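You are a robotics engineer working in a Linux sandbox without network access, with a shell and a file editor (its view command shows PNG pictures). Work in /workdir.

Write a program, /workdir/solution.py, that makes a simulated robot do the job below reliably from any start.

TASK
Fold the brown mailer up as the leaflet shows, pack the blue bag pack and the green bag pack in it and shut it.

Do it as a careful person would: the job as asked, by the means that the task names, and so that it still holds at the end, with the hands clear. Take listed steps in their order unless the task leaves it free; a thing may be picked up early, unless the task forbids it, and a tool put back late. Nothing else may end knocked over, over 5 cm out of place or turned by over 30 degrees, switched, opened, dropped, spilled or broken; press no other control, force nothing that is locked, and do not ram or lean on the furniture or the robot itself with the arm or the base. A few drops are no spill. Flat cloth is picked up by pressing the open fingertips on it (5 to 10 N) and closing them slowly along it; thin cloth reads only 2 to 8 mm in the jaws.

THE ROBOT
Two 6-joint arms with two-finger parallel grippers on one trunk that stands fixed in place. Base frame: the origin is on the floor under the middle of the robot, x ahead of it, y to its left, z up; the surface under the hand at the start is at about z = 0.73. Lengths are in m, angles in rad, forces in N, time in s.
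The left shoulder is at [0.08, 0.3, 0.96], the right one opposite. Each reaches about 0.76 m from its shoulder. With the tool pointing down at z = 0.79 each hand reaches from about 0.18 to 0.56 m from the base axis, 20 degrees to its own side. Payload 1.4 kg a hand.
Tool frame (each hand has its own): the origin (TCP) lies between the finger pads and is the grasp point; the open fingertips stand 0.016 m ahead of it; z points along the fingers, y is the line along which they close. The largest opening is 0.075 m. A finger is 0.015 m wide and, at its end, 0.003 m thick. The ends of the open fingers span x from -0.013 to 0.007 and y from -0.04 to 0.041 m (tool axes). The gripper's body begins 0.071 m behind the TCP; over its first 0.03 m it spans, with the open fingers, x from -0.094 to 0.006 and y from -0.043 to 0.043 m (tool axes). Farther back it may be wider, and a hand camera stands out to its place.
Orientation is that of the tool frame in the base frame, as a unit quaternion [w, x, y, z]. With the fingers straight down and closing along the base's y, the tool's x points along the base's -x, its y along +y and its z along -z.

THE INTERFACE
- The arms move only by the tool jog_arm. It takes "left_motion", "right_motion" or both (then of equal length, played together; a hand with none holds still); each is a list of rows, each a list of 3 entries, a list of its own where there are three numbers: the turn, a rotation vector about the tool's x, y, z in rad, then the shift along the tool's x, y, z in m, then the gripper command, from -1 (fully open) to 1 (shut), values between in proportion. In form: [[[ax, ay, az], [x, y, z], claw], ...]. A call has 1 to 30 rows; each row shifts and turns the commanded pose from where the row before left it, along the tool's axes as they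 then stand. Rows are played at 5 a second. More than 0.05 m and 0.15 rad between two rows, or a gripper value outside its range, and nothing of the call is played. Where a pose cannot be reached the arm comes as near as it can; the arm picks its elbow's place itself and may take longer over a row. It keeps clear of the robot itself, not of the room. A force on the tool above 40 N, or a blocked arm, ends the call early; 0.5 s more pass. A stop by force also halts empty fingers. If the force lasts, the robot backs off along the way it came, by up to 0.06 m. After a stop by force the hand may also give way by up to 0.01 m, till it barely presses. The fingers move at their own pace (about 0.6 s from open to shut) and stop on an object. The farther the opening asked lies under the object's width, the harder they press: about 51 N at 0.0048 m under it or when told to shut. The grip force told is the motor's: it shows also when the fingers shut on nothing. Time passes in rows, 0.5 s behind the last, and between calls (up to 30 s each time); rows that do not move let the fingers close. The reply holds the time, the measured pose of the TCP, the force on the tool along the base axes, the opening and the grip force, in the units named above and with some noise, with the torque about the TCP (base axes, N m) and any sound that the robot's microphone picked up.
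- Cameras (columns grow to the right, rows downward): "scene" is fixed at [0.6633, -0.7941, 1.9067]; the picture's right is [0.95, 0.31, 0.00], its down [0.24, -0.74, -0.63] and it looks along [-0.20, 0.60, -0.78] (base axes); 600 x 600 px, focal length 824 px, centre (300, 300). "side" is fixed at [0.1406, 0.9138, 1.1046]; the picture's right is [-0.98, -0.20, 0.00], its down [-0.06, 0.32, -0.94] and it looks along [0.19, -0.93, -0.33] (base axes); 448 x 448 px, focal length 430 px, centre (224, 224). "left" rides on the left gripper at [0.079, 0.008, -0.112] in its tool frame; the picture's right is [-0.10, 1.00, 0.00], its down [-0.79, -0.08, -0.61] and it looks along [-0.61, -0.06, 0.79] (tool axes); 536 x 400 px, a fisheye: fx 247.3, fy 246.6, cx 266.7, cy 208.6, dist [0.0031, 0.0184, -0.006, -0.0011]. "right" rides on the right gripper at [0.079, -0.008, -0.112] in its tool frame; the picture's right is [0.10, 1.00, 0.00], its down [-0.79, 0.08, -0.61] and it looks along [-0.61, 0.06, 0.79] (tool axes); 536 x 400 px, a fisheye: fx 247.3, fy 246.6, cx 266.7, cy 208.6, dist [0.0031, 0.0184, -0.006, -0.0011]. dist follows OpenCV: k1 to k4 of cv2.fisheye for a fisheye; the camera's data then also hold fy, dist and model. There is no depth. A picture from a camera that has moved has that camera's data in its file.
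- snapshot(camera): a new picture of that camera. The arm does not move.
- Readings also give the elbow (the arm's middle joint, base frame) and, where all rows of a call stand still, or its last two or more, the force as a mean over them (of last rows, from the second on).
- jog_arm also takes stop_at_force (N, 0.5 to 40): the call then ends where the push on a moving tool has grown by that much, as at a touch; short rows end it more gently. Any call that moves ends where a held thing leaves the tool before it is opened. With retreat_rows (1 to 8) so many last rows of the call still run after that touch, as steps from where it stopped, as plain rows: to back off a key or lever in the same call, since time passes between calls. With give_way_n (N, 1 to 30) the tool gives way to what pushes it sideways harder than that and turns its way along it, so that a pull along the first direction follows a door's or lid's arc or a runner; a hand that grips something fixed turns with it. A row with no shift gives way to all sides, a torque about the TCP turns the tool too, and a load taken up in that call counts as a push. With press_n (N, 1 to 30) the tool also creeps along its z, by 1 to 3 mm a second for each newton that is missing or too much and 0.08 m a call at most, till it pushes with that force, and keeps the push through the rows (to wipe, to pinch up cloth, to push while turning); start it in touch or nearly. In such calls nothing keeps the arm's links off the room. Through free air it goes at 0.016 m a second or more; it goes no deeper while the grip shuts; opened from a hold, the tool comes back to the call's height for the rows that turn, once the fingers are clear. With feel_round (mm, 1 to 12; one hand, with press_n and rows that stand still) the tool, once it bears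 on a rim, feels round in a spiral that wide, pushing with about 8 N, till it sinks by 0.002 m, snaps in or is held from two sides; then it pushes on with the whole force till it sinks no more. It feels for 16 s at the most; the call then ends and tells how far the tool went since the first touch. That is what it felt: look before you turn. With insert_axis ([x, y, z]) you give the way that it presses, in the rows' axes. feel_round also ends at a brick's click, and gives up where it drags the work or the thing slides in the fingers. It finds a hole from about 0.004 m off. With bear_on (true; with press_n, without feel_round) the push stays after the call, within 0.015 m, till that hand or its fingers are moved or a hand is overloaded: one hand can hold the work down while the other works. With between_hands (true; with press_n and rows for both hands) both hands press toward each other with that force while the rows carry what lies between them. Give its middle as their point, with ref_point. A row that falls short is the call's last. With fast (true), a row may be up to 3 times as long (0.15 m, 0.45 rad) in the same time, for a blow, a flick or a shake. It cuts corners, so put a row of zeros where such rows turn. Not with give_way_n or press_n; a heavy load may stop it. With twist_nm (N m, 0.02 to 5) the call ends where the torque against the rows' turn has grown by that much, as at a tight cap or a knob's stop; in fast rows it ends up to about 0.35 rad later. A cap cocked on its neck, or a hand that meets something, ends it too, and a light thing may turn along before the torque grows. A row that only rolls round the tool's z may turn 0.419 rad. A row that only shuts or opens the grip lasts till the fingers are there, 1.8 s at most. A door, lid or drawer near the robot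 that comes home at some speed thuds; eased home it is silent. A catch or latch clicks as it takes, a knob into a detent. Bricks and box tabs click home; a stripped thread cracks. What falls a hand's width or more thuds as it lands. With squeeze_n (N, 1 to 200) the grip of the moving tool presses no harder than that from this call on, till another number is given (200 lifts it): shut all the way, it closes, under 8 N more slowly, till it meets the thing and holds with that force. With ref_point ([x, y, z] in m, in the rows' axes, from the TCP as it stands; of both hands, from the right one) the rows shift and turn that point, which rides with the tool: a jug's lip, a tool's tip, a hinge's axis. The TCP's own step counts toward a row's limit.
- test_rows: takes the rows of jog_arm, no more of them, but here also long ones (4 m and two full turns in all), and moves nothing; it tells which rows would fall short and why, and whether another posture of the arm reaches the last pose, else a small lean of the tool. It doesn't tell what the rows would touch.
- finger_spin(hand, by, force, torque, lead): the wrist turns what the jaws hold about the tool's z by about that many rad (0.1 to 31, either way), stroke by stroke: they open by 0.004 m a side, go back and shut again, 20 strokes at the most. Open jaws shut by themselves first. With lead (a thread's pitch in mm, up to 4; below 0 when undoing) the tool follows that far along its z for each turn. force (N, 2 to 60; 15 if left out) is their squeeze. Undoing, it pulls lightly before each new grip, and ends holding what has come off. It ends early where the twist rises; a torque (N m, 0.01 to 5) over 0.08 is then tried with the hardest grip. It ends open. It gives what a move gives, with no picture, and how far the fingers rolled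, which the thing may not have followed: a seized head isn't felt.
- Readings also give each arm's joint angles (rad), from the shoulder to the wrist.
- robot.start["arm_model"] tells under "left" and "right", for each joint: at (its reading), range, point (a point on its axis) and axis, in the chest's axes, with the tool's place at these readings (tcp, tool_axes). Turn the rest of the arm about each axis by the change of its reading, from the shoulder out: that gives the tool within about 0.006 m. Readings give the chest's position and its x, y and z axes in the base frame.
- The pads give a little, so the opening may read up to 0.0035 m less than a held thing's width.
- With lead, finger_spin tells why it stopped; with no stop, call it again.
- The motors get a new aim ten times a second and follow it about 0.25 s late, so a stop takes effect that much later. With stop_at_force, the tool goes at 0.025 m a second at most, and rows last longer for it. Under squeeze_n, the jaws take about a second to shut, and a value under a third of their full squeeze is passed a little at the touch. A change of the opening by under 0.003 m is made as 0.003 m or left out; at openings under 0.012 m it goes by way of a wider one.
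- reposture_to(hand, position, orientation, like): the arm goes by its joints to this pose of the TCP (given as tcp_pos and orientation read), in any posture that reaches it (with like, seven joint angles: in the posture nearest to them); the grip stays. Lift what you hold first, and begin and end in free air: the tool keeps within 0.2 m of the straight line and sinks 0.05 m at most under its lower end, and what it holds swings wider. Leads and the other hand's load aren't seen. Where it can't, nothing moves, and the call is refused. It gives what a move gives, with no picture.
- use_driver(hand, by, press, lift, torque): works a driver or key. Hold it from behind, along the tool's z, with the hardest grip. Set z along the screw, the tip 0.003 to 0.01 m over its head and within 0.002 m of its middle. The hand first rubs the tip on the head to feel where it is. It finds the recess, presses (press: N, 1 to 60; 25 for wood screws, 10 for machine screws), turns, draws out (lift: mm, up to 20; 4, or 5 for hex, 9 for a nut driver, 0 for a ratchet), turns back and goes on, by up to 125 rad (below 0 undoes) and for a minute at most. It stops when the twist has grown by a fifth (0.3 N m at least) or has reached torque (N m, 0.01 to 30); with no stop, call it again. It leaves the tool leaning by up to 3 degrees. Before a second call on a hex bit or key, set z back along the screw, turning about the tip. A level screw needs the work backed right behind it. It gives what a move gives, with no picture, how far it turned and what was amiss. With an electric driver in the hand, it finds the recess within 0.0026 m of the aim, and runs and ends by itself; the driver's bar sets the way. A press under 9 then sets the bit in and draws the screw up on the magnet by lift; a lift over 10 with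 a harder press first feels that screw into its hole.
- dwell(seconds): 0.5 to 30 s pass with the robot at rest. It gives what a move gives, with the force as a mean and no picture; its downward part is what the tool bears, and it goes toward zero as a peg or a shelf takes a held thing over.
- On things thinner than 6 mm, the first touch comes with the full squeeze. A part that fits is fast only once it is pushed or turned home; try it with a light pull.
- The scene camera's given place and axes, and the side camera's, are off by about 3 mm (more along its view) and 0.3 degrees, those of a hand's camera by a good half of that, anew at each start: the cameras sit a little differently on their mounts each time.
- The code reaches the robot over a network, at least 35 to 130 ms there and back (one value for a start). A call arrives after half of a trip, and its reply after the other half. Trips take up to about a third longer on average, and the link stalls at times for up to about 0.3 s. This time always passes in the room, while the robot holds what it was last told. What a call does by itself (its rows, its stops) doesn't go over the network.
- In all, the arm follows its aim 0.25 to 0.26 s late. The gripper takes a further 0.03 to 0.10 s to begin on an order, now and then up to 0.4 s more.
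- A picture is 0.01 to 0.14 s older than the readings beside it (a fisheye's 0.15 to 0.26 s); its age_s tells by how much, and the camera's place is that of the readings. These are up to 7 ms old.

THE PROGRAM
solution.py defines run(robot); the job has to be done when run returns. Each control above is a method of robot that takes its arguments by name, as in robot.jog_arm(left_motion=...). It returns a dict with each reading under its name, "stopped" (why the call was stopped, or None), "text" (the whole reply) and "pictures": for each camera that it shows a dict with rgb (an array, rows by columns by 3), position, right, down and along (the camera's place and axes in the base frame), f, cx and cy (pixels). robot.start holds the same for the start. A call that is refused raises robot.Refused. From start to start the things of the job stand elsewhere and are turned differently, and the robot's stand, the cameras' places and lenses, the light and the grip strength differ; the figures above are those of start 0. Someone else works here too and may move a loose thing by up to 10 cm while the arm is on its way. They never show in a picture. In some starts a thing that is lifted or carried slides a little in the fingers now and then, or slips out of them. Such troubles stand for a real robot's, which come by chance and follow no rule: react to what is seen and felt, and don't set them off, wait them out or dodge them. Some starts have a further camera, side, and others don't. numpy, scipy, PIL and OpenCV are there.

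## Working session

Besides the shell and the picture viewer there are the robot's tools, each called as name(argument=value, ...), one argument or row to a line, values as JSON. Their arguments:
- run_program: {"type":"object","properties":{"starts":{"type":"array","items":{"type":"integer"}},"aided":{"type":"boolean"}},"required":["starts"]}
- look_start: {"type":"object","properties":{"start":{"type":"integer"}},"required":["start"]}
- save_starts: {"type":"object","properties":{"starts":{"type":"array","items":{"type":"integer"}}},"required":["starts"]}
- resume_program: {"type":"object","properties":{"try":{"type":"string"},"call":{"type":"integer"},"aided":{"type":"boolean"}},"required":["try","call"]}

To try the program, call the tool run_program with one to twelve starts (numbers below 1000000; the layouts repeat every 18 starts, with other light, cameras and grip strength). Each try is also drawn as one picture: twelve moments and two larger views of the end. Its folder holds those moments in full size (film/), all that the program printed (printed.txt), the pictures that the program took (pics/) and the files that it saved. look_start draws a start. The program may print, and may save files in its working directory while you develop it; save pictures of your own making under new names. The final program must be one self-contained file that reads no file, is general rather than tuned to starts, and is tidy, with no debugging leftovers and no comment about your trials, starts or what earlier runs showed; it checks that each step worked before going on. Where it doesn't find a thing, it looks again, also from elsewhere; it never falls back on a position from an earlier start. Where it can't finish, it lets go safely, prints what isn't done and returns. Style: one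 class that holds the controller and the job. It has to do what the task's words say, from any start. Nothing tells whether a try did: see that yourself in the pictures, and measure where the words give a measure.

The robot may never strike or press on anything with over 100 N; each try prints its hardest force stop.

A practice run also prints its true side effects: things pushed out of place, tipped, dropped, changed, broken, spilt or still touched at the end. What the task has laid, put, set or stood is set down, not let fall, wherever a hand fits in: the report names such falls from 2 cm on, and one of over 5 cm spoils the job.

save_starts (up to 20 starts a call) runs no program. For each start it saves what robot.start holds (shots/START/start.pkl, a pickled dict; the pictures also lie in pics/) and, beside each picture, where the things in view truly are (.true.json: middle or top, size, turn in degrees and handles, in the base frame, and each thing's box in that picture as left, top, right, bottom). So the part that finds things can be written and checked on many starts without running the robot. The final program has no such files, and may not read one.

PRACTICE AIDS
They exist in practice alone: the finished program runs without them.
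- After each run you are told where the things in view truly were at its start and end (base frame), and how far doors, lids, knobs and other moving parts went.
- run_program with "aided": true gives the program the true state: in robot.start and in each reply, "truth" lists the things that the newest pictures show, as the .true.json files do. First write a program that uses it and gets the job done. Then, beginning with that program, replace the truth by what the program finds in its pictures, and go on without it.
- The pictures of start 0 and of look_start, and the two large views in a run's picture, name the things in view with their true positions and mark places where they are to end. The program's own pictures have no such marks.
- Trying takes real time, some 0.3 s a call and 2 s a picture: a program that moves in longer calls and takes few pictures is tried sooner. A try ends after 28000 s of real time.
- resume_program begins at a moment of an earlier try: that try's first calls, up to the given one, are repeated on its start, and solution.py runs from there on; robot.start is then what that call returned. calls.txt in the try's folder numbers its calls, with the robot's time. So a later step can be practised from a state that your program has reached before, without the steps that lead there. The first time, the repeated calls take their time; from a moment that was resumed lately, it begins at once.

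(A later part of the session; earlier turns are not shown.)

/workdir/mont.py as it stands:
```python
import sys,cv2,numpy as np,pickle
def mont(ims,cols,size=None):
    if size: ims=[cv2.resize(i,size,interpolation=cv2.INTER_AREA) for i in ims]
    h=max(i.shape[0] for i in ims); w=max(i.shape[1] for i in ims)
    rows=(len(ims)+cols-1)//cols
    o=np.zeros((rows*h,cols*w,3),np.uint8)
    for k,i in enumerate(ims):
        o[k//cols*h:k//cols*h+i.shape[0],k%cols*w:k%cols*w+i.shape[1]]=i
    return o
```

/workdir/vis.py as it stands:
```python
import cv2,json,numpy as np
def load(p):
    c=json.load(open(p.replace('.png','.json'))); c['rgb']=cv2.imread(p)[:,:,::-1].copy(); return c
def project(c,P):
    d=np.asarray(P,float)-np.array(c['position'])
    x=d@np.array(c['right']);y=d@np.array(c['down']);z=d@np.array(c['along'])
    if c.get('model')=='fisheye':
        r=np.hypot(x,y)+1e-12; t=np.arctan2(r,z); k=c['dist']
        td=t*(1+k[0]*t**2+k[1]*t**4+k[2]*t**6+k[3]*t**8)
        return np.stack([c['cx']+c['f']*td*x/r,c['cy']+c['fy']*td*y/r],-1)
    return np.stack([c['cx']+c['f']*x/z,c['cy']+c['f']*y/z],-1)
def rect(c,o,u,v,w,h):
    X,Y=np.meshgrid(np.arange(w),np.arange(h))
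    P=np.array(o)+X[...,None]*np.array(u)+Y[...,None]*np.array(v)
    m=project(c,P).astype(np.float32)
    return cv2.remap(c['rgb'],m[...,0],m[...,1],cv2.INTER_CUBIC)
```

```bash
cd /workdir; cat src/7_lid.py src/9_tail.py; cat dev.py; cat lf.sh; cat ed.py build.py
```

```text
    # ------------------------------------------------------------- packing and lid

    def stow_pack(self, name, level):
        """Lay a pack lengthwise in the middle of the mailer, on `level` packs that are in it already."""
        hand = LEFT if self.packs[name][1] > 0 else RIGHT
        top, turn = 20 + 17 * level, (0, 0, -20)

        def inside(x, y, z, width=None, **more):
            return self.leg((x, y, z), (-90, 0, turn[2]), width, **more)

        def locate():
            self.go({hand: inside(-10, 0, 90, 61)}, rest=4)
            place, score = self.search_pack(name, self.picture(NAME[hand]), self.place + [0, 0, 90], top)
            self.report('inside', name, place, score)
            offset = self.frame()[0].T @ [*(place - self.place)[:2], top]
            return offset if score > 0.55 and (np.abs(offset[:2]) < (35, 45)).all() else None

        self.turn_box(hand, 40, 50)
        self.mirror, offset = hand, None
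        if self.attempt:
            self.go({hand: dict(inside(-40, 200, 130), swing=True)})
            offset = locate()
            self.go({hand: inside(-40, 200, 130)})
        if offset is None:
            point, turn = self.grip_pack(name, hand, self.find_pack(name, hand) if self.attempt else self.packs[name])
            self.go({hand: [self.spot(point + [0, 0, 20], turn), inside(150, 230, 40), inside(-8, 210, 80), inside(-8, 0, 80)]})
            self.trace('above', hand)
            if self.read_width(hand) < 45:
                raise Trouble(f'the {name} pack has slipped from the jaws')
            self.go({hand: [inside(-4, 0, 45, pace=10), inside(-4, 0, top - 11, pace=8)]}, rest=2)
            self.go({hand: [inside(-4, 0, top - 11, 61, rows=4), inside(-4, 0, 50, pace=8)]}, squeeze_n=200)
        for _ in range(4):
            offset = locate()
            if offset is None:
                break
            if abs(offset[1]) < 7:
                self.go({hand: inside(-40, 200, 130)})
                self.look()
                return
            x, y = np.clip(offset[:2], (-15, -20), (15, 20))
            self.go({hand: [inside(x, y, 70, 0), inside(x, y, top, pace=8), inside(x, y, top, push=(0, 0, -3), rows=3),
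                            inside(x, y - offset[1], top, push=(0, -1.5 * np.sign(offset[1]), -3), pace=4),
                            inside(x, y - offset[1], top, rows=3), inside(x, y - offset[1], 70, pace=10)]})
        raise Trouble(f'the {name} pack is not seen in the middle of the mailer')

    def panel_point(self, name, point, **folds):
        R, t = panel_poses({**self.angle, **folds})[name]
        return R @ point + t

    def fold_wing(self, hand):
        """Sweep a wing forward with one finger, then squeeze it toward the lid with the other behind."""
        def finger(y, ahead, width, force=(0, 0), **more):
            point = self.panel_point('lid', (165, y, ahead))
            return self.leg(point, (88, 0, 50), width, fingertip(1, width), push=(*force, 0), **more)

        def sweep(angle, force=0, clear=3, radius=40, **more):
            c, s = np.cos(angle * DEG), np.sin(angle * DEG)
            ahead = radius * s - clear * c
            width = np.clip(ahead + np.interp(angle, (100, 135), (25, 6)), 14, 70) if angle > 90 else 65
            return finger(82 + radius * c + clear * s, ahead, width, (-force * c, -force * s), **more)

        self.hold_box(-hand)
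        self.go({hand: [dict(finger(190, -25, 65), swing=True), finger(122, -25, 65)]})
        self.go({hand: [sweep(angle, np.interp(angle, (0, 30, 120, 150), (0, 2.5, 2.5, 0)), pace=12) for angle in range(0, 166, 15)] +
                       [finger(45, 5, 0, rows=4)]}, rest=2)
        self.snap(NAME[hand])
        self.trace('flat', hand)
        self.wait(20)
        self.go({hand: [sweep(angle, rows=3) for angle in (160, 150, 135, 120, 105, 90)] +
                       [finger(125, 40, 65, pace=10), finger(170, 40, 65)]})

    def face_lid(self):
        """Stand the mailer with its front toward the right hand."""
        self.turn_box(LEFT, -50, 100)
        self.mirror = LEFT

    def crease_tuck(self):
        """Grip the tuck flap from above and bend it forward, leaning on the lid to keep the mailer down."""
        def jaws(fold, radius=32, width=0, press=0, lid=0, **more):
            point = self.panel_point('tuck', (217.4 + radius, 10 + radius * np.tan(28 * DEG), 0), lid=lid, tuck=fold)
            turn = (-90, fold + lid + self.angle['back'] - 90, -28)
            return self.leg(point, turn, width, push=(0, 0, -press), at=(20, 15, 0), **more)

        self.face_lid()
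        lid, tuck = self.angle['lid'], self.angle['tuck']
        self.go({RIGHT: [dict(jaws(tuck, 100, 50, lid=lid), swing=True), jaws(tuck, 65, 50, lid=lid),
                         jaws(tuck, 32, 36, lid=lid, pace=8), jaws(tuck, lid=lid, rows=5)]})
        self.check_grip(RIGHT, 'tuck flap')
        self.go({RIGHT: [jaws(fold, press=8, lid=-fold / 10) for fold in range(5, 96, 10) if fold > tuck]})
        self.snap('scene')
        self.trace('tuck bent', RIGHT)
        self.wait(12)
        self.go({RIGHT: [jaws(80, press=4, lid=-5), jaws(65, press=2), jaws(52), jaws(52, width=30, rows=4), jaws(52, 85, 30)]})

    def tuck_lid(self):
        """Bring the lid down by its tuck flap and push the flap inside, against the other hand."""
        def finger(lid, tuck, force=(0, 0), roll=20, height=0, **more):
            point = self.panel_point('tuck', (217.4 + 36, 0, -2.5), lid=lid, tuck=tuck) + [0, 0, height]
            return self.leg(point, (-90, roll, -35), 50, fingertip(-1, 50), push=(force[0], 0, -force[1]), **more)

        def stop(gap, force=0, height=42, **more):
            return self.leg((58 + gap, 0, height), (-90, -66, -10), 0, push=(-force, 0, 0), **more)

        self.mirror = LEFT
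        level, most = ((46, 6.5), (42, 7.5), (50, 6), (44, 8.5), (39, 7))[self.attempt]
        lid, tuck = self.angle['lid'], self.angle['tuck']
        self.go({RIGHT: [dict(finger(lid, tuck, roll=lid / 3, height=35), swing=True), finger(lid, tuck, roll=lid / 3, pace=8)]})
        self.go({RIGHT: [finger(a, tuck + np.clip((a - lid) / 2, 0, 15), (0, 1.5), roll=a / 3, pace=10)
                         for a in np.linspace(lid, level, 7)[1:]]})
        self.go({LEFT: [dict(stop(60, height=120), swing=True), stop(20), stop(0, pace=6)]})
        self.snap('right')
        self.trace('lowered', RIGHT, LEFT)
        for bend, force in ((80, (2.5, 1.5)), (92, (4, 1.5)), (104, (most - 1.5, 1.5)), (114, (most, 1))):
            self.go({RIGHT: finger(level, bend, force, rows=3), LEFT: stop(0, force[0] - 2, rows=3)})
        self.snap('right')
        self.trace('pushed', RIGHT, LEFT)
        for lid in (55, 62, 69):
            self.go({RIGHT: finger(lid, 114, (most, 2.5), rows=3)})
        self.snap('right')
        self.trace('down', RIGHT, LEFT)
        self.go({RIGHT: [finger(69, 108, (0, 1), rows=4), finger(69, 90, height=15, rows=3), finger(69, 90, height=75)],
                 LEFT: [stop(0, rows=3), stop(20, rows=3), stop(60, height=120)]})

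    def press_lid(self):
        """Press the lid home and keep it there till its crease has set."""
        def press(lid, force, height=0, **more):
            point = self.panel_point('lid', (195, 0, -2.5), lid=lid) + [0, 0, height]
            return self.leg(point, (-90, 10, -30), 0, push=(0, 0, -force), **more)

        lid = self.angle['lid']
        self.go({RIGHT: [dict(press(lid, 0, 50), swing=True), press(lid, 0, pace=8), press(max(lid, 80), 4, pace=6),
                         press(92, 8 + 2 * self.attempt, pace=6)]})
        self.wait(20)
        self.trace('pressed', RIGHT)
        self.go({RIGHT: [press(90, 0, rows=4), press(90, 0, 60)]})

    # --------------------------------------------------------------------- the job

    def persist(self, step, *arguments):
        """Do a step; where it goes wrong, let go, look again and repeat it."""
        for self.attempt in range(ATTEMPTS):
            try:
                return step(*arguments)
            except Trouble as trouble:
                print(f'Setback: {trouble}.')
                self.withdraw()
                if self.attempt == ATTEMPTS - 1:
                    raise
                if self.depth:
                    self.look()

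    def fold(self, expected, least, step, *arguments):
        """Repeat a step till the first of the panels that it folds is seen at `least` degrees or more."""
        name = next(iter(expected))
        for self.attempt in range(ATTEMPTS):
            try:
                step(*arguments)
                self.angle.update(expected)
            except Trouble as trouble:
                print(f'Setback: {trouble}.')
                self.withdraw()
            self.look(*expected)
            if self.angle[name] >= least:
                self.mark(step.__name__ + ''.join(map(str, arguments)))
                return
        raise Trouble(f'the panel {name} does not stay folded')

    def lay_out(self):
        self.persist(self.survey)
        self.persist(self.move_pack_aside, 'blue', LEFT)
        self.persist(self.move_pack_aside, 'green', RIGHT)
        self.persist(self.align_blank)
        self.persist(self.calibrate_arms, SURVEY_TURNS)
        self.mark('ready')

    def raise_walls(self):
        self.fold({'front': 48}, 25, self.start_front_wall)
        self.fold({'back': 40}, 25, self.start_back_wall)
        self.loose = ('back',)
        self.persist(self.stand_front_wall)
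        self.fold({'back': 82}, 68, self.stand_back_wall)

    def fold_ears(self):
        for hand in (LEFT, RIGHT):
            self.fold({('front ear', hand): 88}, 50, self.fold_ear, hand, -1)
            self.fold({('back ear', hand): 88}, 50, self.fold_ear, hand, 1)

    def roll_sides(self):
        for hand in (RIGHT, LEFT):
            self.fold({('outer', hand): 90, ('top', hand): 80, ('inner', hand): 99}, 80, self.roll_side, hand)
        self.angle.update(front=90, back=89)
        self.loose = ('lid',)

    def pack(self):
        self.persist(self.stow_pack, 'blue', 0)
        self.mark('blue')
        self.persist(self.stow_pack, 'green', 1)
        self.mark('green')

    def fold_flaps(self):
        for hand in (LEFT, RIGHT):
            self.fold({('wing', hand): 103}, 88, self.fold_wing, hand)
        self.fold({'tuck': 54}, 35, self.crease_tuck)

    def shut(self):
        self.fold({'lid': 74, 'tuck': 100}, 64, self.tuck_lid)
        self.fold({'lid': 91, 'tuck': 89}, 85, self.press_lid)

    def work(self):
        stages = [('lay the work out', self.lay_out), ('raise the front and back walls', self.raise_walls),
                  ('fold the ears in', self.fold_ears), ('roll the side walls over', self.roll_sides),
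                  ('put the packs in', self.pack), ('fold the wings and the tuck flap', self.fold_flaps),
                  ('shut the lid', self.shut)]
        for index, (_, stage) in enumerate(stages):
            try:
                stage()
            except Trouble as trouble:
                self.withdraw()
                print(f'Stopped, because {trouble}. Not done: ' + '; '.join(text for text, _ in stages[index:]) + '.')
                return
        print('The mailer is folded, packed and shut.')


def run(robot):
    MailerJob(robot).work()
"""dev harness: truth, marks, logs"""
import numpy as np,pickle,re
from job import *
np.set_printoptions(precision=1,suppress=True,linewidth=200)
def key(n):
    w=n.split()[2:]
    s={'left':1,'right':-1}.get(w[0])
    if s: return ({'front ear':'front ear','back ear':'back ear','outer wall':'outer','wall top':'top','inner wall':'inner','lid wing':'wing'}[' '.join(w[1:])],s)
    return w[0]
def short(k): return k if isinstance(k,str) else 'LR'[k[1]<0]+''.join(w[0] for w in k[0].split())
class Spy:
    def __init__(s,robot,job): s.r=robot;s.j=job;s.start=robot.start;s.Refused=robot.Refused
    def __getattr__(s,name):
        def f(**k):
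            r=getattr(s.r,name)(**k);j=s.j
            j.n+=1;j.note(r)
            e=dict(kind=name,n=j.n,r={a:b for a,b in r.items() if a not in('pictures','truth')},truth=dict(j.truth),target=dict(j.target),error=dict(j.error),place=j.place.copy(),angle=dict(j.angle),st={a:(b.copy() if isinstance(b,(dict,set)) else b) for a,b in j.__dict__.items() if a not in('robot','log','reading','sounds')})
            if name=='snapshot': e.update(c=k['camera'],cam=r['pictures'][k['camera']],r={a:b for a,b in j.reading.items() if a not in('pictures','truth')},kind='snap')
            j.log.append(e)
            if r.get('stopped') or any('out of reach' in a for a in r): j.say(f"STOP {j.n} {r['stopped']} {[(a,r[a]) for a in r if 'out of reach' in a]}")
            for a in r:
                if 'sound' in a or 'hear' in a: j.say(f'SOUND {j.n} {r[a]}')
            return r
        return f
class Dev(MailerJob):
    DRY=False
    def __init__(s,robot,resume=None):
        s.n=0;s.truth={};s.log=[]
        if resume:
            if isinstance(resume[1],int):
                e=[e for e in pickle.load(open(f'/workdir/runs/{resume[0]}/log.pkl','rb'))['log'] if e['n']==resume[1]][0];st=dict(e['st'],reading=e['r'],sounds=[])
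            else: st=pickle.load(open(f'/workdir/runs/{resume[0]}/state_{resume[1]}.pkl','rb'))
            if 'cmd' in st:
                robot.start['arm_model']=st['model'];MailerJob.__init__(s,robot)
                for h,n in NAME.items():
                    s.command[h]=st['cmd'][n];s.width[h]=(1-st['grip'][n])*37.5;s.error[h]=st['par'][n];s.target[h]=st['qc'][n];s.aim[h]=st['aim'][n];s.heading[h]=st['dir'][n];s.sightings[h]=st['obs'][n]
                s.n=st['n'];s.truth=st['truth']
            else: s.adrift=set();s.__dict__.update(st)
            if not s.DRY and 'left_tcp_pos' in robot.start: s.reading=robot.start
        else: MailerJob.__init__(s,robot)
        s.robot=Spy(robot,s);s.note(robot.start)
    def note(s,r):
        t=r.get('truth')
        if t:
            for x in (t['things'] if isinstance(t,dict) else t): s.truth[x['name']]=dict(x,n=s.n)
    def tplace(s):
        m=s.truth['brown mailer'];return np.array([m['centre'][0]*1000,m['centre'][1]*1000,wrap(m['yaw']+90)])
    def tangles(s): return {key(n):t['now'] for n,t in s.truth.items() if 'now' in t}
    def cheat(s,*cams):
        for c in cams: s.robot.snapshot(camera=c)
        s.place=s.tplace();s.angle.update(s.tangles())
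    def trace(s,tag,*hands):
        o=f'[{s.n}] {tag}'
        for h in hands: o+=f" {NAME[h][0]}{s.frame()[0].T@(s.where(h)[0]-[*s.place[:2],0])} F{s.frame()[0].T@s.reading[NAME[h]+'_wrist_force']} w{s.read_width(h):.1f}"
        if 'brown mailer' in s.truth:
            m=s.truth['brown mailer'];o+=f" | {s.tplace().round().astype(int)} z{m['centre'][2]*1000-731.5:.0f} t{m['tilt']} "+' '.join(f"{short(key(n))}={t['now']:.0f}"+('' if t['n']==s.n else '?') for n,t in sorted(s.truth.items()) if 'now' in t and abs(t['now'])>1.9 and not re.search(s.HIDE,n))
        s.say(o,tag)
    def view(s,*a,**k): pass
    def withdraw(s):
        import sys
        s.say(f'[{s.n}] WITHDRAW {sys.exc_info()[1]}');MailerJob.withdraw(s)
    QUIET=();HIDE='xx'
    def report(s,tag,*a):
        if tag=='look':
            pl,an,sh,c,un=a;o=f'[{s.n}] look {pl} {sh:.2f} {c} '
            T=s.tangles() if 'brown mailer' in s.truth else None
            if T is not None: o+=f"err {(pl-s.tplace()+180)%360-180} t{s.truth['brown mailer']['tilt']} "
            o+=' '.join(f'{short(k)}={v:.0f}'+(f"({T.get(k,0):.0f})" if T is not None else '') for k,v in an.items() if k in un+s.loose or T is not None and abs(T.get(k,0)-v)>10)
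            return s.say(o,tag)
        o=f'[{s.n}] {tag} '+' '.join(f'{x:.2f}' if isinstance(x,(float,np.floating)) else str(x) for x in a)
        if tag=='blank' and 'brown mailer' in s.truth: o+=f' err {(a[0]-s.tplace()+180)%360-180}'
        if tag in('pack','near','laid','inside') and a[0]+' bag pack' in s.truth:
            t=s.truth[a[0]+' bag pack'];o+=f" err {(a[1]-[t['centre'][0]*1000,t['centre'][1]*1000,t['yaw']]+90)%180-90}"
        s.say(o,tag)
    def say(s,o,tag=''):
        open('full.txt','a').write(o+'\n')
        if not(s.QUIET is True or tag in s.QUIET): print(o)
    def snap(s,*cams):
        for c in cams: s.robot.snapshot(camera=c)
    def mark(s,name):
        st={k:v for k,v in s.__dict__.items() if k not in('robot','log')};st['reading']={k:v for k,v in s.reading.items() if k!='pictures'}
        pickle.dump(st,open(f'state_{name}.pkl','wb'));s.say(f"MARK {name} {s.n} t={s.reading.get('time_s')}",'mark')
    def save(s): pickle.dump(dict(log=s.log,links=s.links,truth=s.truth),open('log.pkl','wb'))
    def out_of_reach(s,routes):
        for h,st in routes.items():
            for i,x in enumerate(st):
                if s.slack(h,x[0])<-.05: (print if s.DRY else s.say)(f'REACH {s.n} {NAME[h]} {i} {len(st)} {np.array2string(x[0],precision=2)}');break
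        if not s.DRY: raise Trouble('reach')
def main(f,resume=None):
    def run(robot):
        d=Dev(robot,resume)
        try: f(d)
        except Trouble as e: print('TROUBLE',e);d.trace('end',1,-1)
        finally: d.save()
    return run
#!/bin/bash
grep -v -E "\] (camera|blank|pack|near|laid)" runs/$1/full.txt | sed -E 's/ F\[[^]]*\]//g' | cut -c1-${2:-190}
def sub(f,a,b,n=1):
    f=f if '/' in f or '.' in f else __import__('glob').glob(f'src/{f}*')[0]
    s=open(f).read();assert s.count(a)==n,(f,a,s.count(a));open(f,'w').write(s.replace(a,b))
import glob
open('/workdir/job.py','w').write(''.join(open(f).read() for f in sorted(glob.glob('/workdir/src/*.py'))))
```

```bash
cd /workdir; ./lf.sh 057_start9 | head -90; ls runs | tail -12; nproc
```

```text
[136] grip back ear l[ 82.5 125.6  16.2] w2.0 | [447 -90  40] z0 t0 back=33 front=85 Lbe=2 Lfe=-5 Rfe=-5
[142] over l[ 24.7 119.6  32.1] w3.2 | [ 421 -129    0] z10 t6 back=148 front=73 Lbe=-24 Lfe=-4 Lw=-7 Lo=5 Rfe=-5?
[149] look [446.3 -10.4  10.3] 0.69 606 err [-2.7 -4.4 -0.7] t0 back=80(81) Rbe=0(-14)
MARK stand_back_wall 149 t=418.7
[152] grip front wall r[-60.6  46.4  32.1] w2.5 | [447  -5  10] z-0 t0 back=80 front=82 Lbe=-8 Lfe=-4 Rbe=-13 Rfe=-5
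[157] look [423.4   1.9   0.2] 0.71 343 err [-2.6 -4.1 -0.8] t0 back=79(80) Rbe=0(-13)
[159] ear l[-33.6  70.8  18.6] w0.0 | [426   6   1] z0 t0 back=80 front=91 Lbe=-8 Lfe=143 Rbe=-13 Rfe=-5
[164] look [422.6   1.4   0. ] 0.75 371 err [-3.4 -4.6  0. ] t0 back=79(80) Lfe=88(87) Rbe=0(-13)
MARK fold_ear1-1 164 t=480.5
[166] ear l[31.  67.  15.2] w0.0 | [426   6   0] z0 t0 back=80 front=91 Lbe=143 Lfe=87 Rbe=-13? Rfe=-5
[171] look [423.3  -0.4   0. ] 0.80 378 err [-2.7 -6.4  0. ] t0 back=80(80) Lbe=88(87) Rbe=0(-13)
MARK fold_ear11 171 t=525.3
[177] look [422.8   0.6  -0.1] 0.88 623 err [-3.2 -5.4 -0.1] t0 back=79(80) Rbe=0(-13)
[180] grip front wall l[-53.3  50.6  34.8] w2.4 | [427   4   2] z0 t0 back=80 front=90 Lbe=87 Lfe=87 Rbe=-13? Rfe=-5
[185] look [428.4  -5.5   1.2] 0.78 315 err [-0.6 -6.5 -0.8] t0 back=79(80) Rbe=0(-13)
[187] ear r[-29.3  68.6  16.1] w0.0 | [429   1   2] z0 t0 back=80 front=92 Lbe=87 Lfe=87 Rbe=-13 Rfe=138
[192] look [426.6  -3.1   1.3] 0.88 330 err [-2.4 -4.1 -0.7] t0 back=79(80) Rfe=88(84) Rbe=0(-13)
MARK fold_ear-1-1 192 t=589.8
[194] ear r[39.2 63.6 18.1] w0.0 | [428   1   1] z0 t0 back=77 front=92 Lbe=87 Lfe=87 Rbe=153 Rfe=84
[199] look [425.7  -4.    0.9] 0.89 362 err [-2.3 -5.  -0.1] t0 back=76(77) Rbe=88(93)
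MARK fold_ear-11 199 t=633.7
[201] nudged r[62.7 73.3 34.8] w0.0 | [427   0   0] z0 t0 back=92 front=93 Lbe=87 Lfe=87 Rbe=93 Rfe=84
[205] look [425.8  -6.7   0. ] 0.81 329 err [-1.2 -6.7  0. ] t0 back=88(88)
[208] under r[ -9.8 187.7  26.2] w0.0 | [430   4   2] z0 t0 back=88 front=91 Lbe=87 Lfe=87 Rbe=93 Rfe=84 Ri=8 Ro=16 Rt=9
[209] up r[-7.3 80.2 98.5] w30.7 | [430   4   2] z0 t0 back=88? front=92 Lbe=87 Lfe=87 Rbe=93 Rfe=90 Ri=13 Ro=90 Rt=21
[212] over r[-3.9 80.1 29.2] w19.3 | [430   4   2] z-0 t0 back=88 front=91 Lbe=87 Lfe=87 Rbe=90 Rfe=89 Ri=68 Ro=89 Rt=94
[213] squeezed r[-3.7 82.9 21.1] w8.5 | [430   5   2] z0 t0 back=86 front=91 Lbe=87 Lfe=87 Rbe=90 Rfe=90 Ri=112 Ro=90 Rt=68
[215] stroked r[-5.1 86.9 10.4] w9.8 | [430   5   2] z-0 t0 back=86 front=91 Lbe=87 Lfe=87 Rbe=90 Rfe=90 Ri=111 Ro=90 Rt=69
[217] squeezed r[-7.6 85.2 17.7] w8.4 | [429   3   1] z0 t1 back=86 front=92 Lbe=87 Lfe=87 Rbe=90 Rfe=90 Ri=114 Ro=90 Rt=66
[219] stroked r[-8.  88.7 10.5] w9.7 | [429   3   1] z-0 t0 back=86 front=91 Lbe=87 Lfe=87 Rbe=90 Rfe=90 Ri=112 Ro=90 Rt=68
[221] squeezed r[-10.4  85.7  14.8] w8.5 | [428   3   1] z0 t0 back=86 front=91 Lbe=87 Lfe=87 Rbe=90 Rfe=90 Ri=111 Ro=90 Rt=69
[223] stroked r[-11.8  87.2  13.3] w9.2 | [428   3   1] z-0 t0 back=86 front=91 Lbe=87 Lfe=87 Rbe=90 Rfe=90 Ri=109 Ro=90 Rt=71
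[224] WITHDRAW the tabs do not click
[240] look [425.2  -5.    1.3] 0.86 517 err [-1.8 -6.  -0.7] t0 back=85(86) Ro=111(51) Rt=32(49) Ri=-0(67)
MARK roll_side-1 240 t=715.0
[243] grip front wall r[-36.2  34.3  62. ] w0.0 | [443  18   0] z-0 t0 back=86 front=92 Lbe=87 Lfe=87 Rbe=93 Rfe=90 Ri=67 Ro=52 Rt=40
[243] WITHDRAW the front wall is not in the jaws
[259] look [440.8   8.6  -0.5] 0.84 505 err [-2.2 -9.4 -0.5] t0 back=86(86) Lo=-0(0) Lt=-1(0) Li=-1(0) Ro=111(52) Ri=-0(67)
[262] grip front wall r[-41.8  37.3  61.5] w0.0 | [454  36   1] z-0 t0 back=87 front=93 Lbe=87 Lfe=87 Rbe=93 Rfe=96 Ri=67 Ro=52 Rt=43
[262] WITHDRAW the front wall is not in the jaws
[278] look [452.1  28.    0.5] 0.86 511 err [-1.9 -8.  -0.5] t0 back=87(87) Lo=-0(0) Lt=-1(0) Li=-1(0) Ro=111(52) Rt=32(43) Ri=-0(67)
[281] grip front wall r[-38.4  32.5  62. ] w0.0 | [464  65   1] z-0 t0 back=87 front=88 Lbe=87 Lfe=87 Rbe=126 Rfe=92 Ri=76 Ro=63 Rt=42
[281] WITHDRAW the front wall is not in the jaws
[297] look [461.4  55.9   0.4] 0.82 518 err [-1.6 -8.1 -0.6] t0 back=87(87) Lo=0(0) Lt=-2(0) Li=-2(0) Ro=111(52) Rt=32(45) Ri=-0(67)
[300] grip front wall r[-42.7  38.4  62.3] w0.0 | [470  86   0] z-0 t0 back=87 front=87 Lbe=87 Lfe=87 Rbe=118 Rfe=117 Ri=75 Ro=61 Rt=44
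[300] WITHDRAW the front wall is not in the jaws
[316] look [467.6  79.2  -0.3] 0.78 525 err [-1.4 -7.8 -0.3] t0 back=86(87) Lo=-2(0) Lt=1(0) Li=1(0) Ro=111(52) Rt=32(45) Ri=-0(67)
[319] grip front wall r[-43.4  36.5  61.8] w0.0 | [477 109  -1] z-0 t0 back=86 front=86 Lbe=87 Lfe=87 Rbe=118 Rfe=116 Ri=77 Ro=62 Rt=42
[319] WITHDRAW the front wall is not in the jaws
[335] look [474.5 101.5  -1.9] 0.79 522 err [-1.5 -7.5  0.1] t0 back=86(86) Lo=-0(0) Lt=1(0) Li=-1(0) Ro=111(52) Rt=32(45) Ri=-0(67)
[335] end l[-171.3 -274.4  179.2] w74.5 r[-149.   486.1  179.4] w75.0 | [476 109  -2] z-0 t0 back=86 front=86 Lbe=87 Lfe=87 Rbe=93? Rfe=84 Ri=67? Ro=52? Rt=45
055_start2
055_start3
055_start9
056_start0
056_start12
056_start16
056_start2
056_start3
056_start5
056_start7
056_start9
057_start9
2
```

```bash
cd /workdir; for r in 056_start12 056_start16 056_start2 056_start3 056_start7 056_start5; do echo == $r; ./lf.sh $r 220 | grep -E "\] (under|up|over r|over l\[ ?-|squeezed|stroked|nudged|astride)|SOUND|STOP" | sed -E 's/ z-?[0-9]+ t/ t/' | head -22; done
```

```text
== 056_start12
[28] astride l[ 276.  -213.     6.7] w75.0 | [422 109 109] t0 
[40] astride r[-232.6  209.3    5.1] w75.0 | [422 109 109] t0 
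[199] nudged r[68.  75.4 41.7] w0.0 | [441   1   0] t1 back=91 front=89 Lbe=92 Lfe=87 lid=-2 Rbe=89 Rfe=87 Rw=-8
[206] under r[-12.5 188.7  24.4] w0.0 | [437   7   0] t0 back=82 front=90 Lbe=91 Lfe=87 Rbe=89 Rfe=87 Ri=7 Ro=15 Rt=8
[207] up r[-7.2 84.2 98.5] w30.6 | [437   7   0] t0 back=82 front=91 Lbe=91 Lfe=87 Rbe=90 Rfe=90 Ri=13 Ro=90 Rt=18
[210] over r[-5.5 79.8 32.2] w18.0 | [437   7   0] t0 back=83 front=90 Lbe=91 Lfe=87 Rbe=89 Rfe=90 Ri=81 Ro=90 Rt=84
[211] squeezed r[-3.3 82.2 22. ] w8.5 | [438   8   0] t0 back=83 front=90 Lbe=91 Lfe=87 Rbe=90 Rfe=90 Ri=113 Ro=90 Rt=67
SOUND 212 click, click
[213] stroked r[-9.  83.7  3.6] w9.7 | [438   8   0] t0 back=87 front=90 Lbe=91 Lfe=87 Rbe=90 Rfe=90 Ri=100 Ro=90 Rt=80
[235] under l[-12.9 189.5  24.4] w0.0 | [436  -5   1] t0 back=88 front=91 Lbe=91 Lfe=87 Li=8 Lo=15 Lt=8 Rbe=90 Rfe=90 Ri=100 Ro=90 Rt=79
[236] up l[-5.8 86.3 98.6] w30.6 | [436  -5   1] t0 back=88? front=91 Lbe=91 Lfe=90 Li=13 Lo=90 Lt=21 Rbe=90 Rfe=90 Ri=100 Ro=90 Rt=79
[239] over l[-6.5 81.6 31.8] w20.4 | [436  -5   1] t0 back=88? front=91 Lbe=90 Lfe=90 Li=61 Lo=90 Lt=98 Rbe=90 Rfe=90 Ri=100 Ro=90 Rt=79
[240] squeezed l[-4.6 85.2 19.1] w8.4 | [437  -6   0] t0 back=88? front=91 Lbe=90 Lfe=90 Li=110 Lo=90 Lt=70 Rbe=90 Rfe=90 Ri=100 Ro=90 Rt=79
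SOUND 241 click, click
[242] stroked l[-8.4 86.5  4.7] w9.3 | [437  -6   0] t0 back=89 front=91 Lbe=90 Lfe=90 Li=100 Lo=90 Lt=81 Rbe=90 Rfe=90 Ri=100 Ro=90 Rt=79
[268] astride l[272.8 341.8   2.8] w74.7 | [446  35  50] t0 back=90 front=90 Lbe=90 Lfe=90 Li=98 Lo=90 Lt=81 Rbe=90? Rfe=90 Ri=100? Ro=90? Rt=79
[307] astride r[285.9 336.1   3.1] w75.0 | [445 -36 -49] t0 back=89 front=90 Lbe=90? Lfe=90 Li=98? Lo=90? Lt=81 Rbe=90 Rfe=90 Ri=100 Ro=90 Rt=79
== 056_start16
[31] astride l[ 316.8 -298.     5.8] w75.0 | [ 508 -143  119] t0 
[43] astride r[-230.    43.2    2.7] w75.0 | [ 508 -143  119] t0 
[235] nudged r[62.5 72.3 42.9] w0.0 | [434   1   1] t2 back=92 front=92 Lbe=87 Lfe=91 Rbe=85 Rfe=85 Rw=-3
[242] under r[-12.  188.5  25.9] w0.0 | [433   2   0] t0 back=84 front=90 Lbe=86 Lfe=91 Rbe=85 Rfe=85 Ri=7 Ro=15 Rt=8
[243] up r[-9.7 82.4 96.5] w30.7 | [433   2   0] t0 back=84? front=90 Lbe=86 Lfe=91 Rbe=90 Rfe=90 Ri=13 Ro=90 Rt=21
[246] over r[-6.9 81.3 34.8] w18.1 | [433   2   0] t0 back=84 front=90 Lbe=86 Lfe=91 Rbe=89 Rfe=89 Ri=70 Ro=89 Rt=92
[247] squeezed r[-6.5 83.7 20.2] w8.5 | [434   3   1] t0 back=84 front=90 Lbe=86 Lfe=91 Rbe=90 Rfe=90 Ri=112 Ro=90 Rt=68
SOUND 248 click, click
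[249] stroked r[-11.5  83.8   6.1] w9.7 | [434   3   1] t0 back=88 front=90 Lbe=86 Lfe=91 Rbe=90 Rfe=90 Ri=99 Ro=90 Rt=81
[271] under l[-10.  193.9  23.4] w0.0 | [427   4   2] t0 back=88 front=90 Lbe=86 Lfe=90 Li=7 Lo=14 Lt=8 Rbe=90? Rfe=90? Ri=98 Ro=90 Rt=81
[272] up l[-6.9 92.1 96.9] w30.7 | [427   4   2] t0 back=88 front=90 Lbe=90 Lfe=90 Li=13 Lo=90 Lt=19 Rbe=90? Rfe=90? Ri=98 Ro=90 Rt=81
[275] over l[-6.8 85.9 31.2] w18.9 | [427   4   2] t0 back=88 front=90 Lbe=90 Lfe=90 Li=68 Lo=90 Lt=93 Rbe=90? Rfe=90? Ri=98 Ro=90 Rt=81
[276] squeezed l[-4.5 90.3 20.6] w8.5 | [427   3   1] t0 back=88 front=90 Lbe=90 Lfe=90 Li=109 Lo=90 Lt=71 Rbe=90? Rfe=90? Ri=98 Ro=90 Rt=81
SOUND 277 click, click
[278] stroked l[-9.8 90.5  6.5] w9.4 | [427   3   1] t0 back=89 front=90 Lbe=90 Lfe=90 Li=100 Lo=90 Lt=81 Rbe=90? Rfe=90? Ri=98 Ro=90 Rt=81
[304] astride l[333.  281.    5.7] w74.6 | [444  38  50] t0 back=90 front=90 Lbe=90 Lfe=90 Li=99 Lo=90 Lt=81 Rbe=90? Rfe=90? Ri=98? Ro=90? Rt=81
[385] astride r[322.2 294.2   4.8] w75.0 | [438 -31 -48] t0 back=90 front=90 Lbe=90? Lfe=90 Li=98? Lo=90 Lt=81 Rbe=90 Rfe=90? Ri=98 Ro=90 Rt=81
STOP 488 stopped in row 4 (right hand): the held thing left the tool; the commanded pose is now the measured one []
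== 056_start2
[27] astride l[-240.8  223.6    3.6] w75.1 | [435 -49 -68] t0 
[39] astride r[ 181.4 -194.6    4.2] w75.1 | [435 -49 -68] t0 
[142] over r[ 21.6 123.5  19.1] w4.1 | [430 135   0] t6 back=143 front=84 Lfe=-9 lid=3 Rbe=-10 Rfe=-7 Rw=2 Ro=6
[201] nudged r[68.3 77.5 39.1] w0.0 | [439   0   2] t0 back=90 front=90 Lbe=88 Lfe=87 lid=-2 Rbe=89 Rfe=86 Rw=-8
[208] under r[-13. 190.  25.] w0.0 | [440   3   2] t0 back=82 front=90 Lbe=88 Lfe=87 Rbe=89 Rfe=86 Ri=8 Ro=16 Rt=9
[209] up r[-7.4 85.6 95. ] w30.7 | [440   3   2] t0 back=82? front=91 Lbe=88 Lfe=87 Rbe=90 Rfe=90 Ri=13 Ro=90 Rt=24
STOP 211 stopped in row 6 (right hand): the held thing left the tool; the commanded pose is now the measured one []
[235] nudged l[84.6 46.6 98.2] w0.0 | [459  18   4] t0 back=91 front=83 Lbe=88 Lfe=86? Rbe=89 Rfe=86 Ri=57 Ro=51 Rt=41
[242] under l[ 19.9 156.7  62.4] w0.0 | [458  18   5] t0 back=84? front=84 Lbe=88 Lfe=86 Rbe=89 Rfe=86 Ri=57 Ro=50 Rt=41
[243] up l[ 10.4  60.4 148.7] w31.1 | [458  18   5] t0 back=84 front=85 Lbe=88 Lfe=86 Rbe=89 Rfe=86 Ri=57 Ro=50 Rt=41
[247] squeezed l[23.2 60.8 73.1] w0.0 | [458  18   5] t0 back=84 front=85 Lbe=88 Lfe=86 Rbe=89 Rfe=86 Ri=57 Ro=50 Rt=41
[271] nudged l[84.  46.5 97.7] w0.0 | [468  21   4] t0 back=91 front=80 Lbe=88 Lfe=86? Rbe=89 Rfe=86 Ri=57 Ro=51 Rt=41
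[278] under l[ 18.7 160.2  58.9] w0.0 | [466  17   4] t3 back=84? front=86 Lbe=88 Lfe=86 Li=7 Lo=32 Lt=8 Rbe=89 Rfe=86 Ri=57 Ro=50 Rt=41
[279] up l[ 13.1  61.2 150.3] w31.1 | [466  17   4] t0 back=82 front=82 Lbe=88 Lfe=87 Li=7? Lo=32? Lt=8? Rbe=89 Rfe=86 Ri=57 Ro=50 Rt=41
[283] squeezed l[22.5 61.6 72.6] w0.0 | [466  17   4] t0 back=82 front=82 Lbe=88 Lfe=87 Lo=28 Rbe=89? Rfe=86 Ri=57 Ro=50 Rt=41
[307] nudged l[85.1 46.2 97.3] w0.0 | [467  15   4] t0 back=90 front=82 Lbe=88 Lfe=87? Lo=28 Rbe=89 Rfe=87 Ri=57 Ro=51 Rt=41
[314] under l[ 18.8 158.6  60.1] w0.0 | [466  15   5] t0 back=84? front=82 Lbe=88 Lfe=87 Lo=42 Rbe=89 Rfe=87 Ri=57 Ro=50 Rt=41
[315] up l[ 11.7  60.4 148.6] w31.1 | [466  15   5] t0 back=84 front=82 Lbe=88 Lfe=87 Lo=42? Rbe=89 Rfe=87 Ri=57 Ro=50 Rt=41
[319] squeezed l[21.7 62.  73.2] w0.0 | [466  15   4] t0 back=84 front=83 Lbe=88 Lfe=87 Lo=29 Rbe=89? Rfe=87 Ri=57 Ro=50 Rt=41
[343] nudged l[84.7 48.2 97.9] w0.0 | [465  16   4] t0 back=90 front=82 Lbe=88 Lfe=87? Lo=28 Rbe=89 Rfe=87 Ri=57 Ro=51 Rt=41
STOP 350 stopped in row 4 (right hand): the force on the tool passed its limit at 40 N (the readings are from after the stop); the commanded pose is now the measured one []
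[374] nudged l[72.2 76.4 45.8] w0.0 | [467  23   4] t9 back=82 front=88 Lbe=88 Lfe=87 Lo=26 Rbe=89 Rfe=87 Ri=57 Ro=51 Rt=41
== 056_start3
[30] astride l[ -4.1 372.9   3.6] w74.8 | [485 -23   0] t0 
[41] astride r[ 129.2 -352.5    5.9] w75.0 | [485 -23   0] t0 
[152] over r[ 20.7 121.4  21.5] w3.7 | [426 133   0] t5 back=142 front=78 Lfe=-8 lid=3 Rbe=-10 Rfe=-7 Rw=2 Ro=5
[211] nudged r[66.8 76.9 41.5] w0.0 | [436  -1   1] t0 back=92 front=89 Lbe=91 Lfe=83 lid=-2 Rbe=90 Rfe=87 Rw=-8
[218] under r[-12.4 189.   26. ] w0.0 | [433   5   1] t0 back=82 front=91 Lbe=91 Lfe=83 Rbe=90 Rfe=87 Ri=7 Ro=15 Rt=8
[219] up r[-7.8 84.4 98.7] w30.8 | [433   5   1] t0 back=82? front=91 Lbe=91 Lfe=83 Rbe=90 Rfe=90 Ri=13 Ro=90 Rt=19
STOP 221 stopped in row 6 (right hand): the held thing left the tool; the commanded pose is now the measured one []
[245] nudged l[89.3 46.3 92.3] w0.0 | [444  28   3] t0 back=88 front=87 Lbe=90 Lfe=83? Rbe=90 Rfe=87 Ri=50 Ro=50 Rt=44
[252] under l[ 26.7 159.5  53.5] w0.0 | [444  23   3] t3 back=83? front=90 Lbe=90 Lfe=84 Li=8 Lo=31 Lt=8 Rbe=90 Rfe=87 Ri=50 Ro=50 Rt=44
[253] up l[ 19.1  60.5 145.8] w31.0 | [444  23   3] t0 back=82 front=88 Lbe=90 Lfe=84 Li=8? Lo=31? Lt=8? Rbe=90 Rfe=87 Ri=50 Ro=50 Rt=44
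[257] squeezed l[26.3 59.7 66.9] w0.0 | [444  23   3] t0 back=83 front=88 Lbe=76 Lfe=84 Lo=25 Rbe=90? Rfe=87 Ri=50 Ro=50 Rt=44
[281] nudged l[90.7 48.1 93.7] w0.0 | [461  23   3] t0 back=88 front=82 Lbe=81 Lfe=83? Lo=20 Rbe=90 Rfe=87 Ri=50 Ro=50 Rt=44
[288] under l[ 24.9 155.7  56. ] w0.0 | [457  18   4] t0 back=84? front=83 Lbe=81 Lfe=83 Lo=38 Rbe=90 Rfe=87 Ri=50 Ro=50 Rt=44
[289] up l[ 18.2  58.6 147.9] w31.0 | [457  18   4] t0 back=82 front=83 Lbe=83 Lfe=84 Lo=38? Rbe=90 Rfe=87 Ri=50 Ro=50 Rt=44
[293] squeezed l[26.4 58.7 68.7] w0.0 | [457  18   4] t0 back=82 front=83 Lbe=79 Lfe=84 Lo=26 Rbe=90? Rfe=87 Ri=50 Ro=50 Rt=44
[317] nudged l[90.9 48.9 95. ] w0.0 | [428  -4   1] t0 back=88 front=90 Lbe=79 Lfe=83? Lo=26 Rbe=90 Rfe=87 Ri=50 Ro=48 Rt=44
[324] under l[ 27.  157.9  59. ] w0.0 | [426  -7   2] t0 back=84? front=91 Lbe=79 Lfe=86 Lo=40 Lt=2 Rbe=90 Rfe=87 Ri=50 Ro=48 Rt=44
[325] up l[ 18.8  61.5 148. ] w31.0 | [426  -7   2] t0 back=81 front=91 Lbe=83 Lfe=84 Lo=40? Lt=2? Rbe=90 Rfe=87 Ri=50 Ro=48 Rt=44
[329] squeezed l[28.4 60.7 70.4] w0.0 | [426  -7   2] t0 back=81 front=91 Lbe=79 Lfe=84 Lo=26 Rbe=90? Rfe=87 Ri=50 Ro=48 Rt=44
[352] nudged l[91.5 47.9 94.9] w0.0 | [426   0   2] t0 back=88 front=90 Lbe=79 Lfe=83? Lo=26 Rbe=90 Rfe=87 Ri=50 Ro=45 Rt=44
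[359] under l[ 27.3 158.7  57.9] w0.0 | [425  -7   2] t0 back=84? front=91 Lbe=79 Lfe=86 Lo=38 Rbe=90 Rfe=87 Ri=50 Ro=45 Rt=44
[360] up l[ 18.9  60.3 148.7] w31.0 | [425  -7   2] t0 back=81 front=91 Lbe=82 Lfe=85 Lo=38? Rbe=90 Rfe=87 Ri=50 Ro=45 Rt=44
== 056_start7
[26] astride l[129.2 278.    2.7] w75.1 | [428 -45  14] t0 
[45] astride r[  53.3 -269.2    3.9] w75.1 | [423 -43  12] t0 
[200] nudged r[64.2 75.6 40.3] w0.0 | [440   1   2] t1 back=91 front=90 Lbe=89 Lfe=88 Rbe=90 Rfe=88 Rw=-4
[207] under r[-11.9 189.7  25.4] w0.0 | [439   8   3] t0 back=84 front=91 Lbe=89 Lfe=88 Rbe=90 Rfe=88 Ri=7 Ro=14 Rt=8
[208] up r[-6.2 83.  99.7] w30.7 | [439   8   3] t0 back=84? front=91 Lbe=89 Lfe=88 Rbe=90 Rfe=90 Ri=13 Ro=90 Rt=18
[211] over r[-1.8 79.1 36.2] w18.1 | [439   8   3] t0 back=84 front=91 Lbe=89 Lfe=88 Rbe=89 Rfe=89 Ri=71 Ro=89 Rt=92
[212] squeezed r[-0.5 80.7 24.1] w8.5 | [439   9   3] t0 back=84 front=91 Lbe=89 Lfe=88 Rbe=90 Rfe=90 Ri=113 Ro=90 Rt=67
STOP 213 stopped in row 12 (right hand): the arm was blocked; the commanded pose is now the measured one []
SOUND 213 click, click
[238] under l[ 29.6 156.9  53.1] w0.0 | [426  -4   1] t0 back=88? front=91 Lbe=89 Lfe=88 Li=7 Lo=32 Lt=8 Rbe=90 Rfe=90 Ri=99 Ro=90 Rt=80
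[239] up l[ 18.9  59.7 146.6] w31.1 | [426  -4   1] t0 back=88 front=91 Lbe=89 Lfe=88 Li=7? Lo=32? Lt=8? Rbe=90 Rfe=90 Ri=99 Ro=90 Rt=80
[243] squeezed l[28.3 61.2 67.6] w0.0 | [426  -4   1] t0 back=88 front=91 Lbe=89 Lfe=88 Lo=26 Rbe=90 Rfe=90 Ri=99 Ro=90 Rt=80
[268] under l[ 28.9 154.6  56.2] w0.0 | [425  -3   2] t0 back=88? front=91 Lbe=89 Lfe=88 Lo=41 Lt=2 Rbe=90 Rfe=90 Ri=99 Ro=90 Rt=80
[269] up l[ 18.7  59.6 147.2] w31.1 | [425  -3   2] t0 back=88 front=91 Lbe=89 Lfe=88? Lo=41? Lt=2? Rbe=90 Rfe=90 Ri=99 Ro=90 Rt=80
[273] squeezed l[27.9 60.8 68.4] w0.0 | [425  -3   2] t0 back=88 front=91 Lbe=89 Lfe=88 Lo=28 Rbe=90 Rfe=90 Ri=99 Ro=90 Rt=80
[298] under l[ 28.7 154.6  56.2] w0.0 | [424  -3   2] t0 back=88? front=91 Lbe=88 Lfe=88 Lo=42 Lt=2 Rbe=90 Rfe=90 Ri=99 Ro=90 Rt=80
[299] up l[ 18.6  59.9 146.8] w31.1 | [424  -3   2] t0 back=88 front=91 Lbe=88 Lfe=88 Lo=42? Lt=2? Rbe=90 Rfe=90 Ri=99 Ro=90 Rt=80
[303] squeezed l[29.3 60.6 69.1] w0.0 | [424  -3   2] t0 back=88 front=91 Lbe=88 Lfe=88 Lo=29 Rbe=90 Rfe=90 Ri=99 Ro=90 Rt=80
[328] under l[ 29.7 154.8  56.7] w0.0 | [425  -1   2] t0 back=88? front=91 Lbe=88 Lfe=88 Lo=42 Rbe=90 Rfe=90 Ri=99 Ro=90 Rt=80
[329] up l[ 19.7  60.4 147.7] w31.1 | [425  -1   2] t0 back=88 front=91 Lbe=88 Lfe=88? Lo=42? Rbe=90 Rfe=90 Ri=99 Ro=90 Rt=80
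[333] squeezed l[29.8 62.  69.5] w0.0 | [425  -1   2] t0 back=88 front=91 Lbe=83 Lfe=88 Lo=30 Rbe=90 Rfe=90 Ri=99 Ro=90 Rt=80
[358] under l[ 30.  156.3  55.9] w0.0 | [422  -3   2] t0 back=88? front=91 Lbe=84 Lfe=88 Lo=42 Rbe=90 Rfe=90 Ri=99 Ro=90 Rt=80
== 056_start5
[33] astride r[303.6 296.1   1.3] w75.0 | [ 353  128 -128] t0 
[199] over r[ 20.4 123.   19. ] w3.4 | [425 138  -4] t8 back=142 front=95 Lfe=-9 Rbe=-10 Rfe=-10 Ro=8
[258] nudged r[65.4 78.4 38. ] w0.0 | [426  -1   1] t2 back=91 front=92 Lbe=90 Lfe=88 lid=-2 Rbe=88 Rfe=88 Rw=-8
[265] under r[-13.6 190.   21.7] w0.0 | [427   7   1] t0 back=82 front=92 Lbe=90 Lfe=88 Rbe=88 Rfe=88 Ri=6 Ro=14 Rt=7
[266] up r[-9.3 85.7 97.4] w30.7 | [427   7   1] t0 back=82 front=92 Lbe=90 Lfe=88 Rbe=90 Rfe=90 Ri=13 Ro=90 Rt=18
[269] over r[-10.7  81.6  22.8] w16.8 | [427   7   1] t0 back=82 front=91 Lbe=90 Lfe=88 Rbe=89 Rfe=89 Ri=97 Ro=89 Rt=74
[270] squeezed r[-8.9 84.4 17.7] w8.3 | [427   6   1] t0 back=82 front=92 Lbe=90 Lfe=88 Rbe=90 Rfe=90 Ri=116 Ro=90 Rt=64
[272] stroked r[-12.1  88.5   7.4] w9.7 | [427   6   1] t0 back=82 front=91 Lbe=90 Lfe=88 Rbe=90 Rfe=90 Ri=116 Ro=90 Rt=64
[276] nudged l[ 67.8 -76.3  34.7] w0.0 | [424   6   1] t2 back=88 front=87 Lbe=90 Lfe=88 Lw=-3 Rbe=90 Rfe=90 Ri=113 Ro=90 Rt=67
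[278] squeezed r[-18.4  95.7  13.9] w8.3 | [416  -4   1] t1 back=86 front=87 Lbe=90 Lfe=88 Rbe=90 Rfe=90 Ri=118 Ro=90 Rt=62
[280] stroked r[-20.7  97.4   3.4] w9.0 | [415  -5   0] t0 back=86 front=87 Lbe=90 Lfe=88 Rbe=90 Rfe=90 Ri=117 Ro=90 Rt=62
[282] squeezed r[-17.4  95.3  12.4] w8.3 | [416  -4   0] t1 back=87 front=87 Lbe=90 Lfe=88 Rbe=90 Rfe=90 Ri=120 Ro=90 Rt=60
[284] stroked r[-21.4  97.6   3.7] w9.1 | [414  -6   0] t0 back=87 front=87 Lbe=90 Lfe=88 Rbe=90 Rfe=90 Ri=118 Ro=90 Rt=61
[286] squeezed r[-16.7  94.8  14.5] w8.3 | [415  -3   1] t1 back=84 front=87 Lbe=90 Lfe=88 Rbe=90 Rfe=90 Ri=119 Ro=90 Rt=60
[288] stroked r[-22.7  97.7   3.5] w9.0 | [411  -6   0] t0 back=84 front=87 Lbe=90 Lfe=88 Rbe=90 Rfe=90 Ri=118 Ro=90 Rt=62
```

```bash
cd /workdir; cat show.py; ls runs/057_start9 runs/057_start9/pics | head -40
```

```text
import sys,glob,pickle,cv2,os
from mont import *
# show.py cams [run] [from] [to] [cols] [scale]
run=sys.argv[2] if len(sys.argv)>2 and sys.argv[2]!='-' else sorted(glob.glob('runs/*'))[-1][5:]
a=int(sys.argv[3]) if len(sys.argv)>3 else 0;b=int(sys.argv[4]) if len(sys.argv)>4 else 10**6
cols=int(sys.argv[5]) if len(sys.argv)>5 else 4;sc=float(sys.argv[6]) if len(sys.argv)>6 else 0.75
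from vis import project
D=pickle.load(open(f'runs/{run}/log.pkl','rb'));ims=[]
for e in D['log']:
    if e['kind']=='snap' and e['c'] in sys.argv[1].split(',') and a<=e['n']<=b:
        im=e['cam']['rgb'][:,:,::-1].copy()
        if e['c'] in('scene','side'):
            c=np.array(e['truth']['brown mailer']['centre'] if e.get('truth') else e['centre'])+[0,0,0.05];u=project(e['cam'],c);k=e['cam']['f']/np.linalg.norm(c-e['cam']['position'])
            z=536/(0.46*k);im=cv2.warpAffine(im,np.array([[z,0,268-z*u[0]],[0,z,200-z*u[1]]]),(536,400),flags=cv2.INTER_CUBIC)
        cv2.putText(im,str(e['n']),(5,25),0,0.9,(0,0,255),2);ims.append(cv2.resize(im,None,fx=sc,fy=sc,interpolation=cv2.INTER_AREA))
cv2.imwrite('v/a.png',mont(ims,cols));print(len(ims))
runs/057_start9:
calls.txt
film
film.png
full.txt
log.pkl
pics
printed.txt
solution.py
state_fold_ear-1-1.pkl
state_fold_ear-11.pkl
state_fold_ear1-1.pkl
state_fold_ear11.pkl
state_roll_side-1.pkl
state_stand_back_wall.pkl

runs/057_start9/pics:
168_left.json
168_left.png
178_scene.json
178_scene.png
183_scene.json
183_scene.png
184_left.json
184_left.png
185_right.json
185_right.png
192_scene.json
192_scene.png
193_left.json
193_left.png
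200_scene.json
200_scene.png
201_left.json
201_left.png
208_scene.json
208_scene.png
209_left.json
209_left.png
213_scene.json
```

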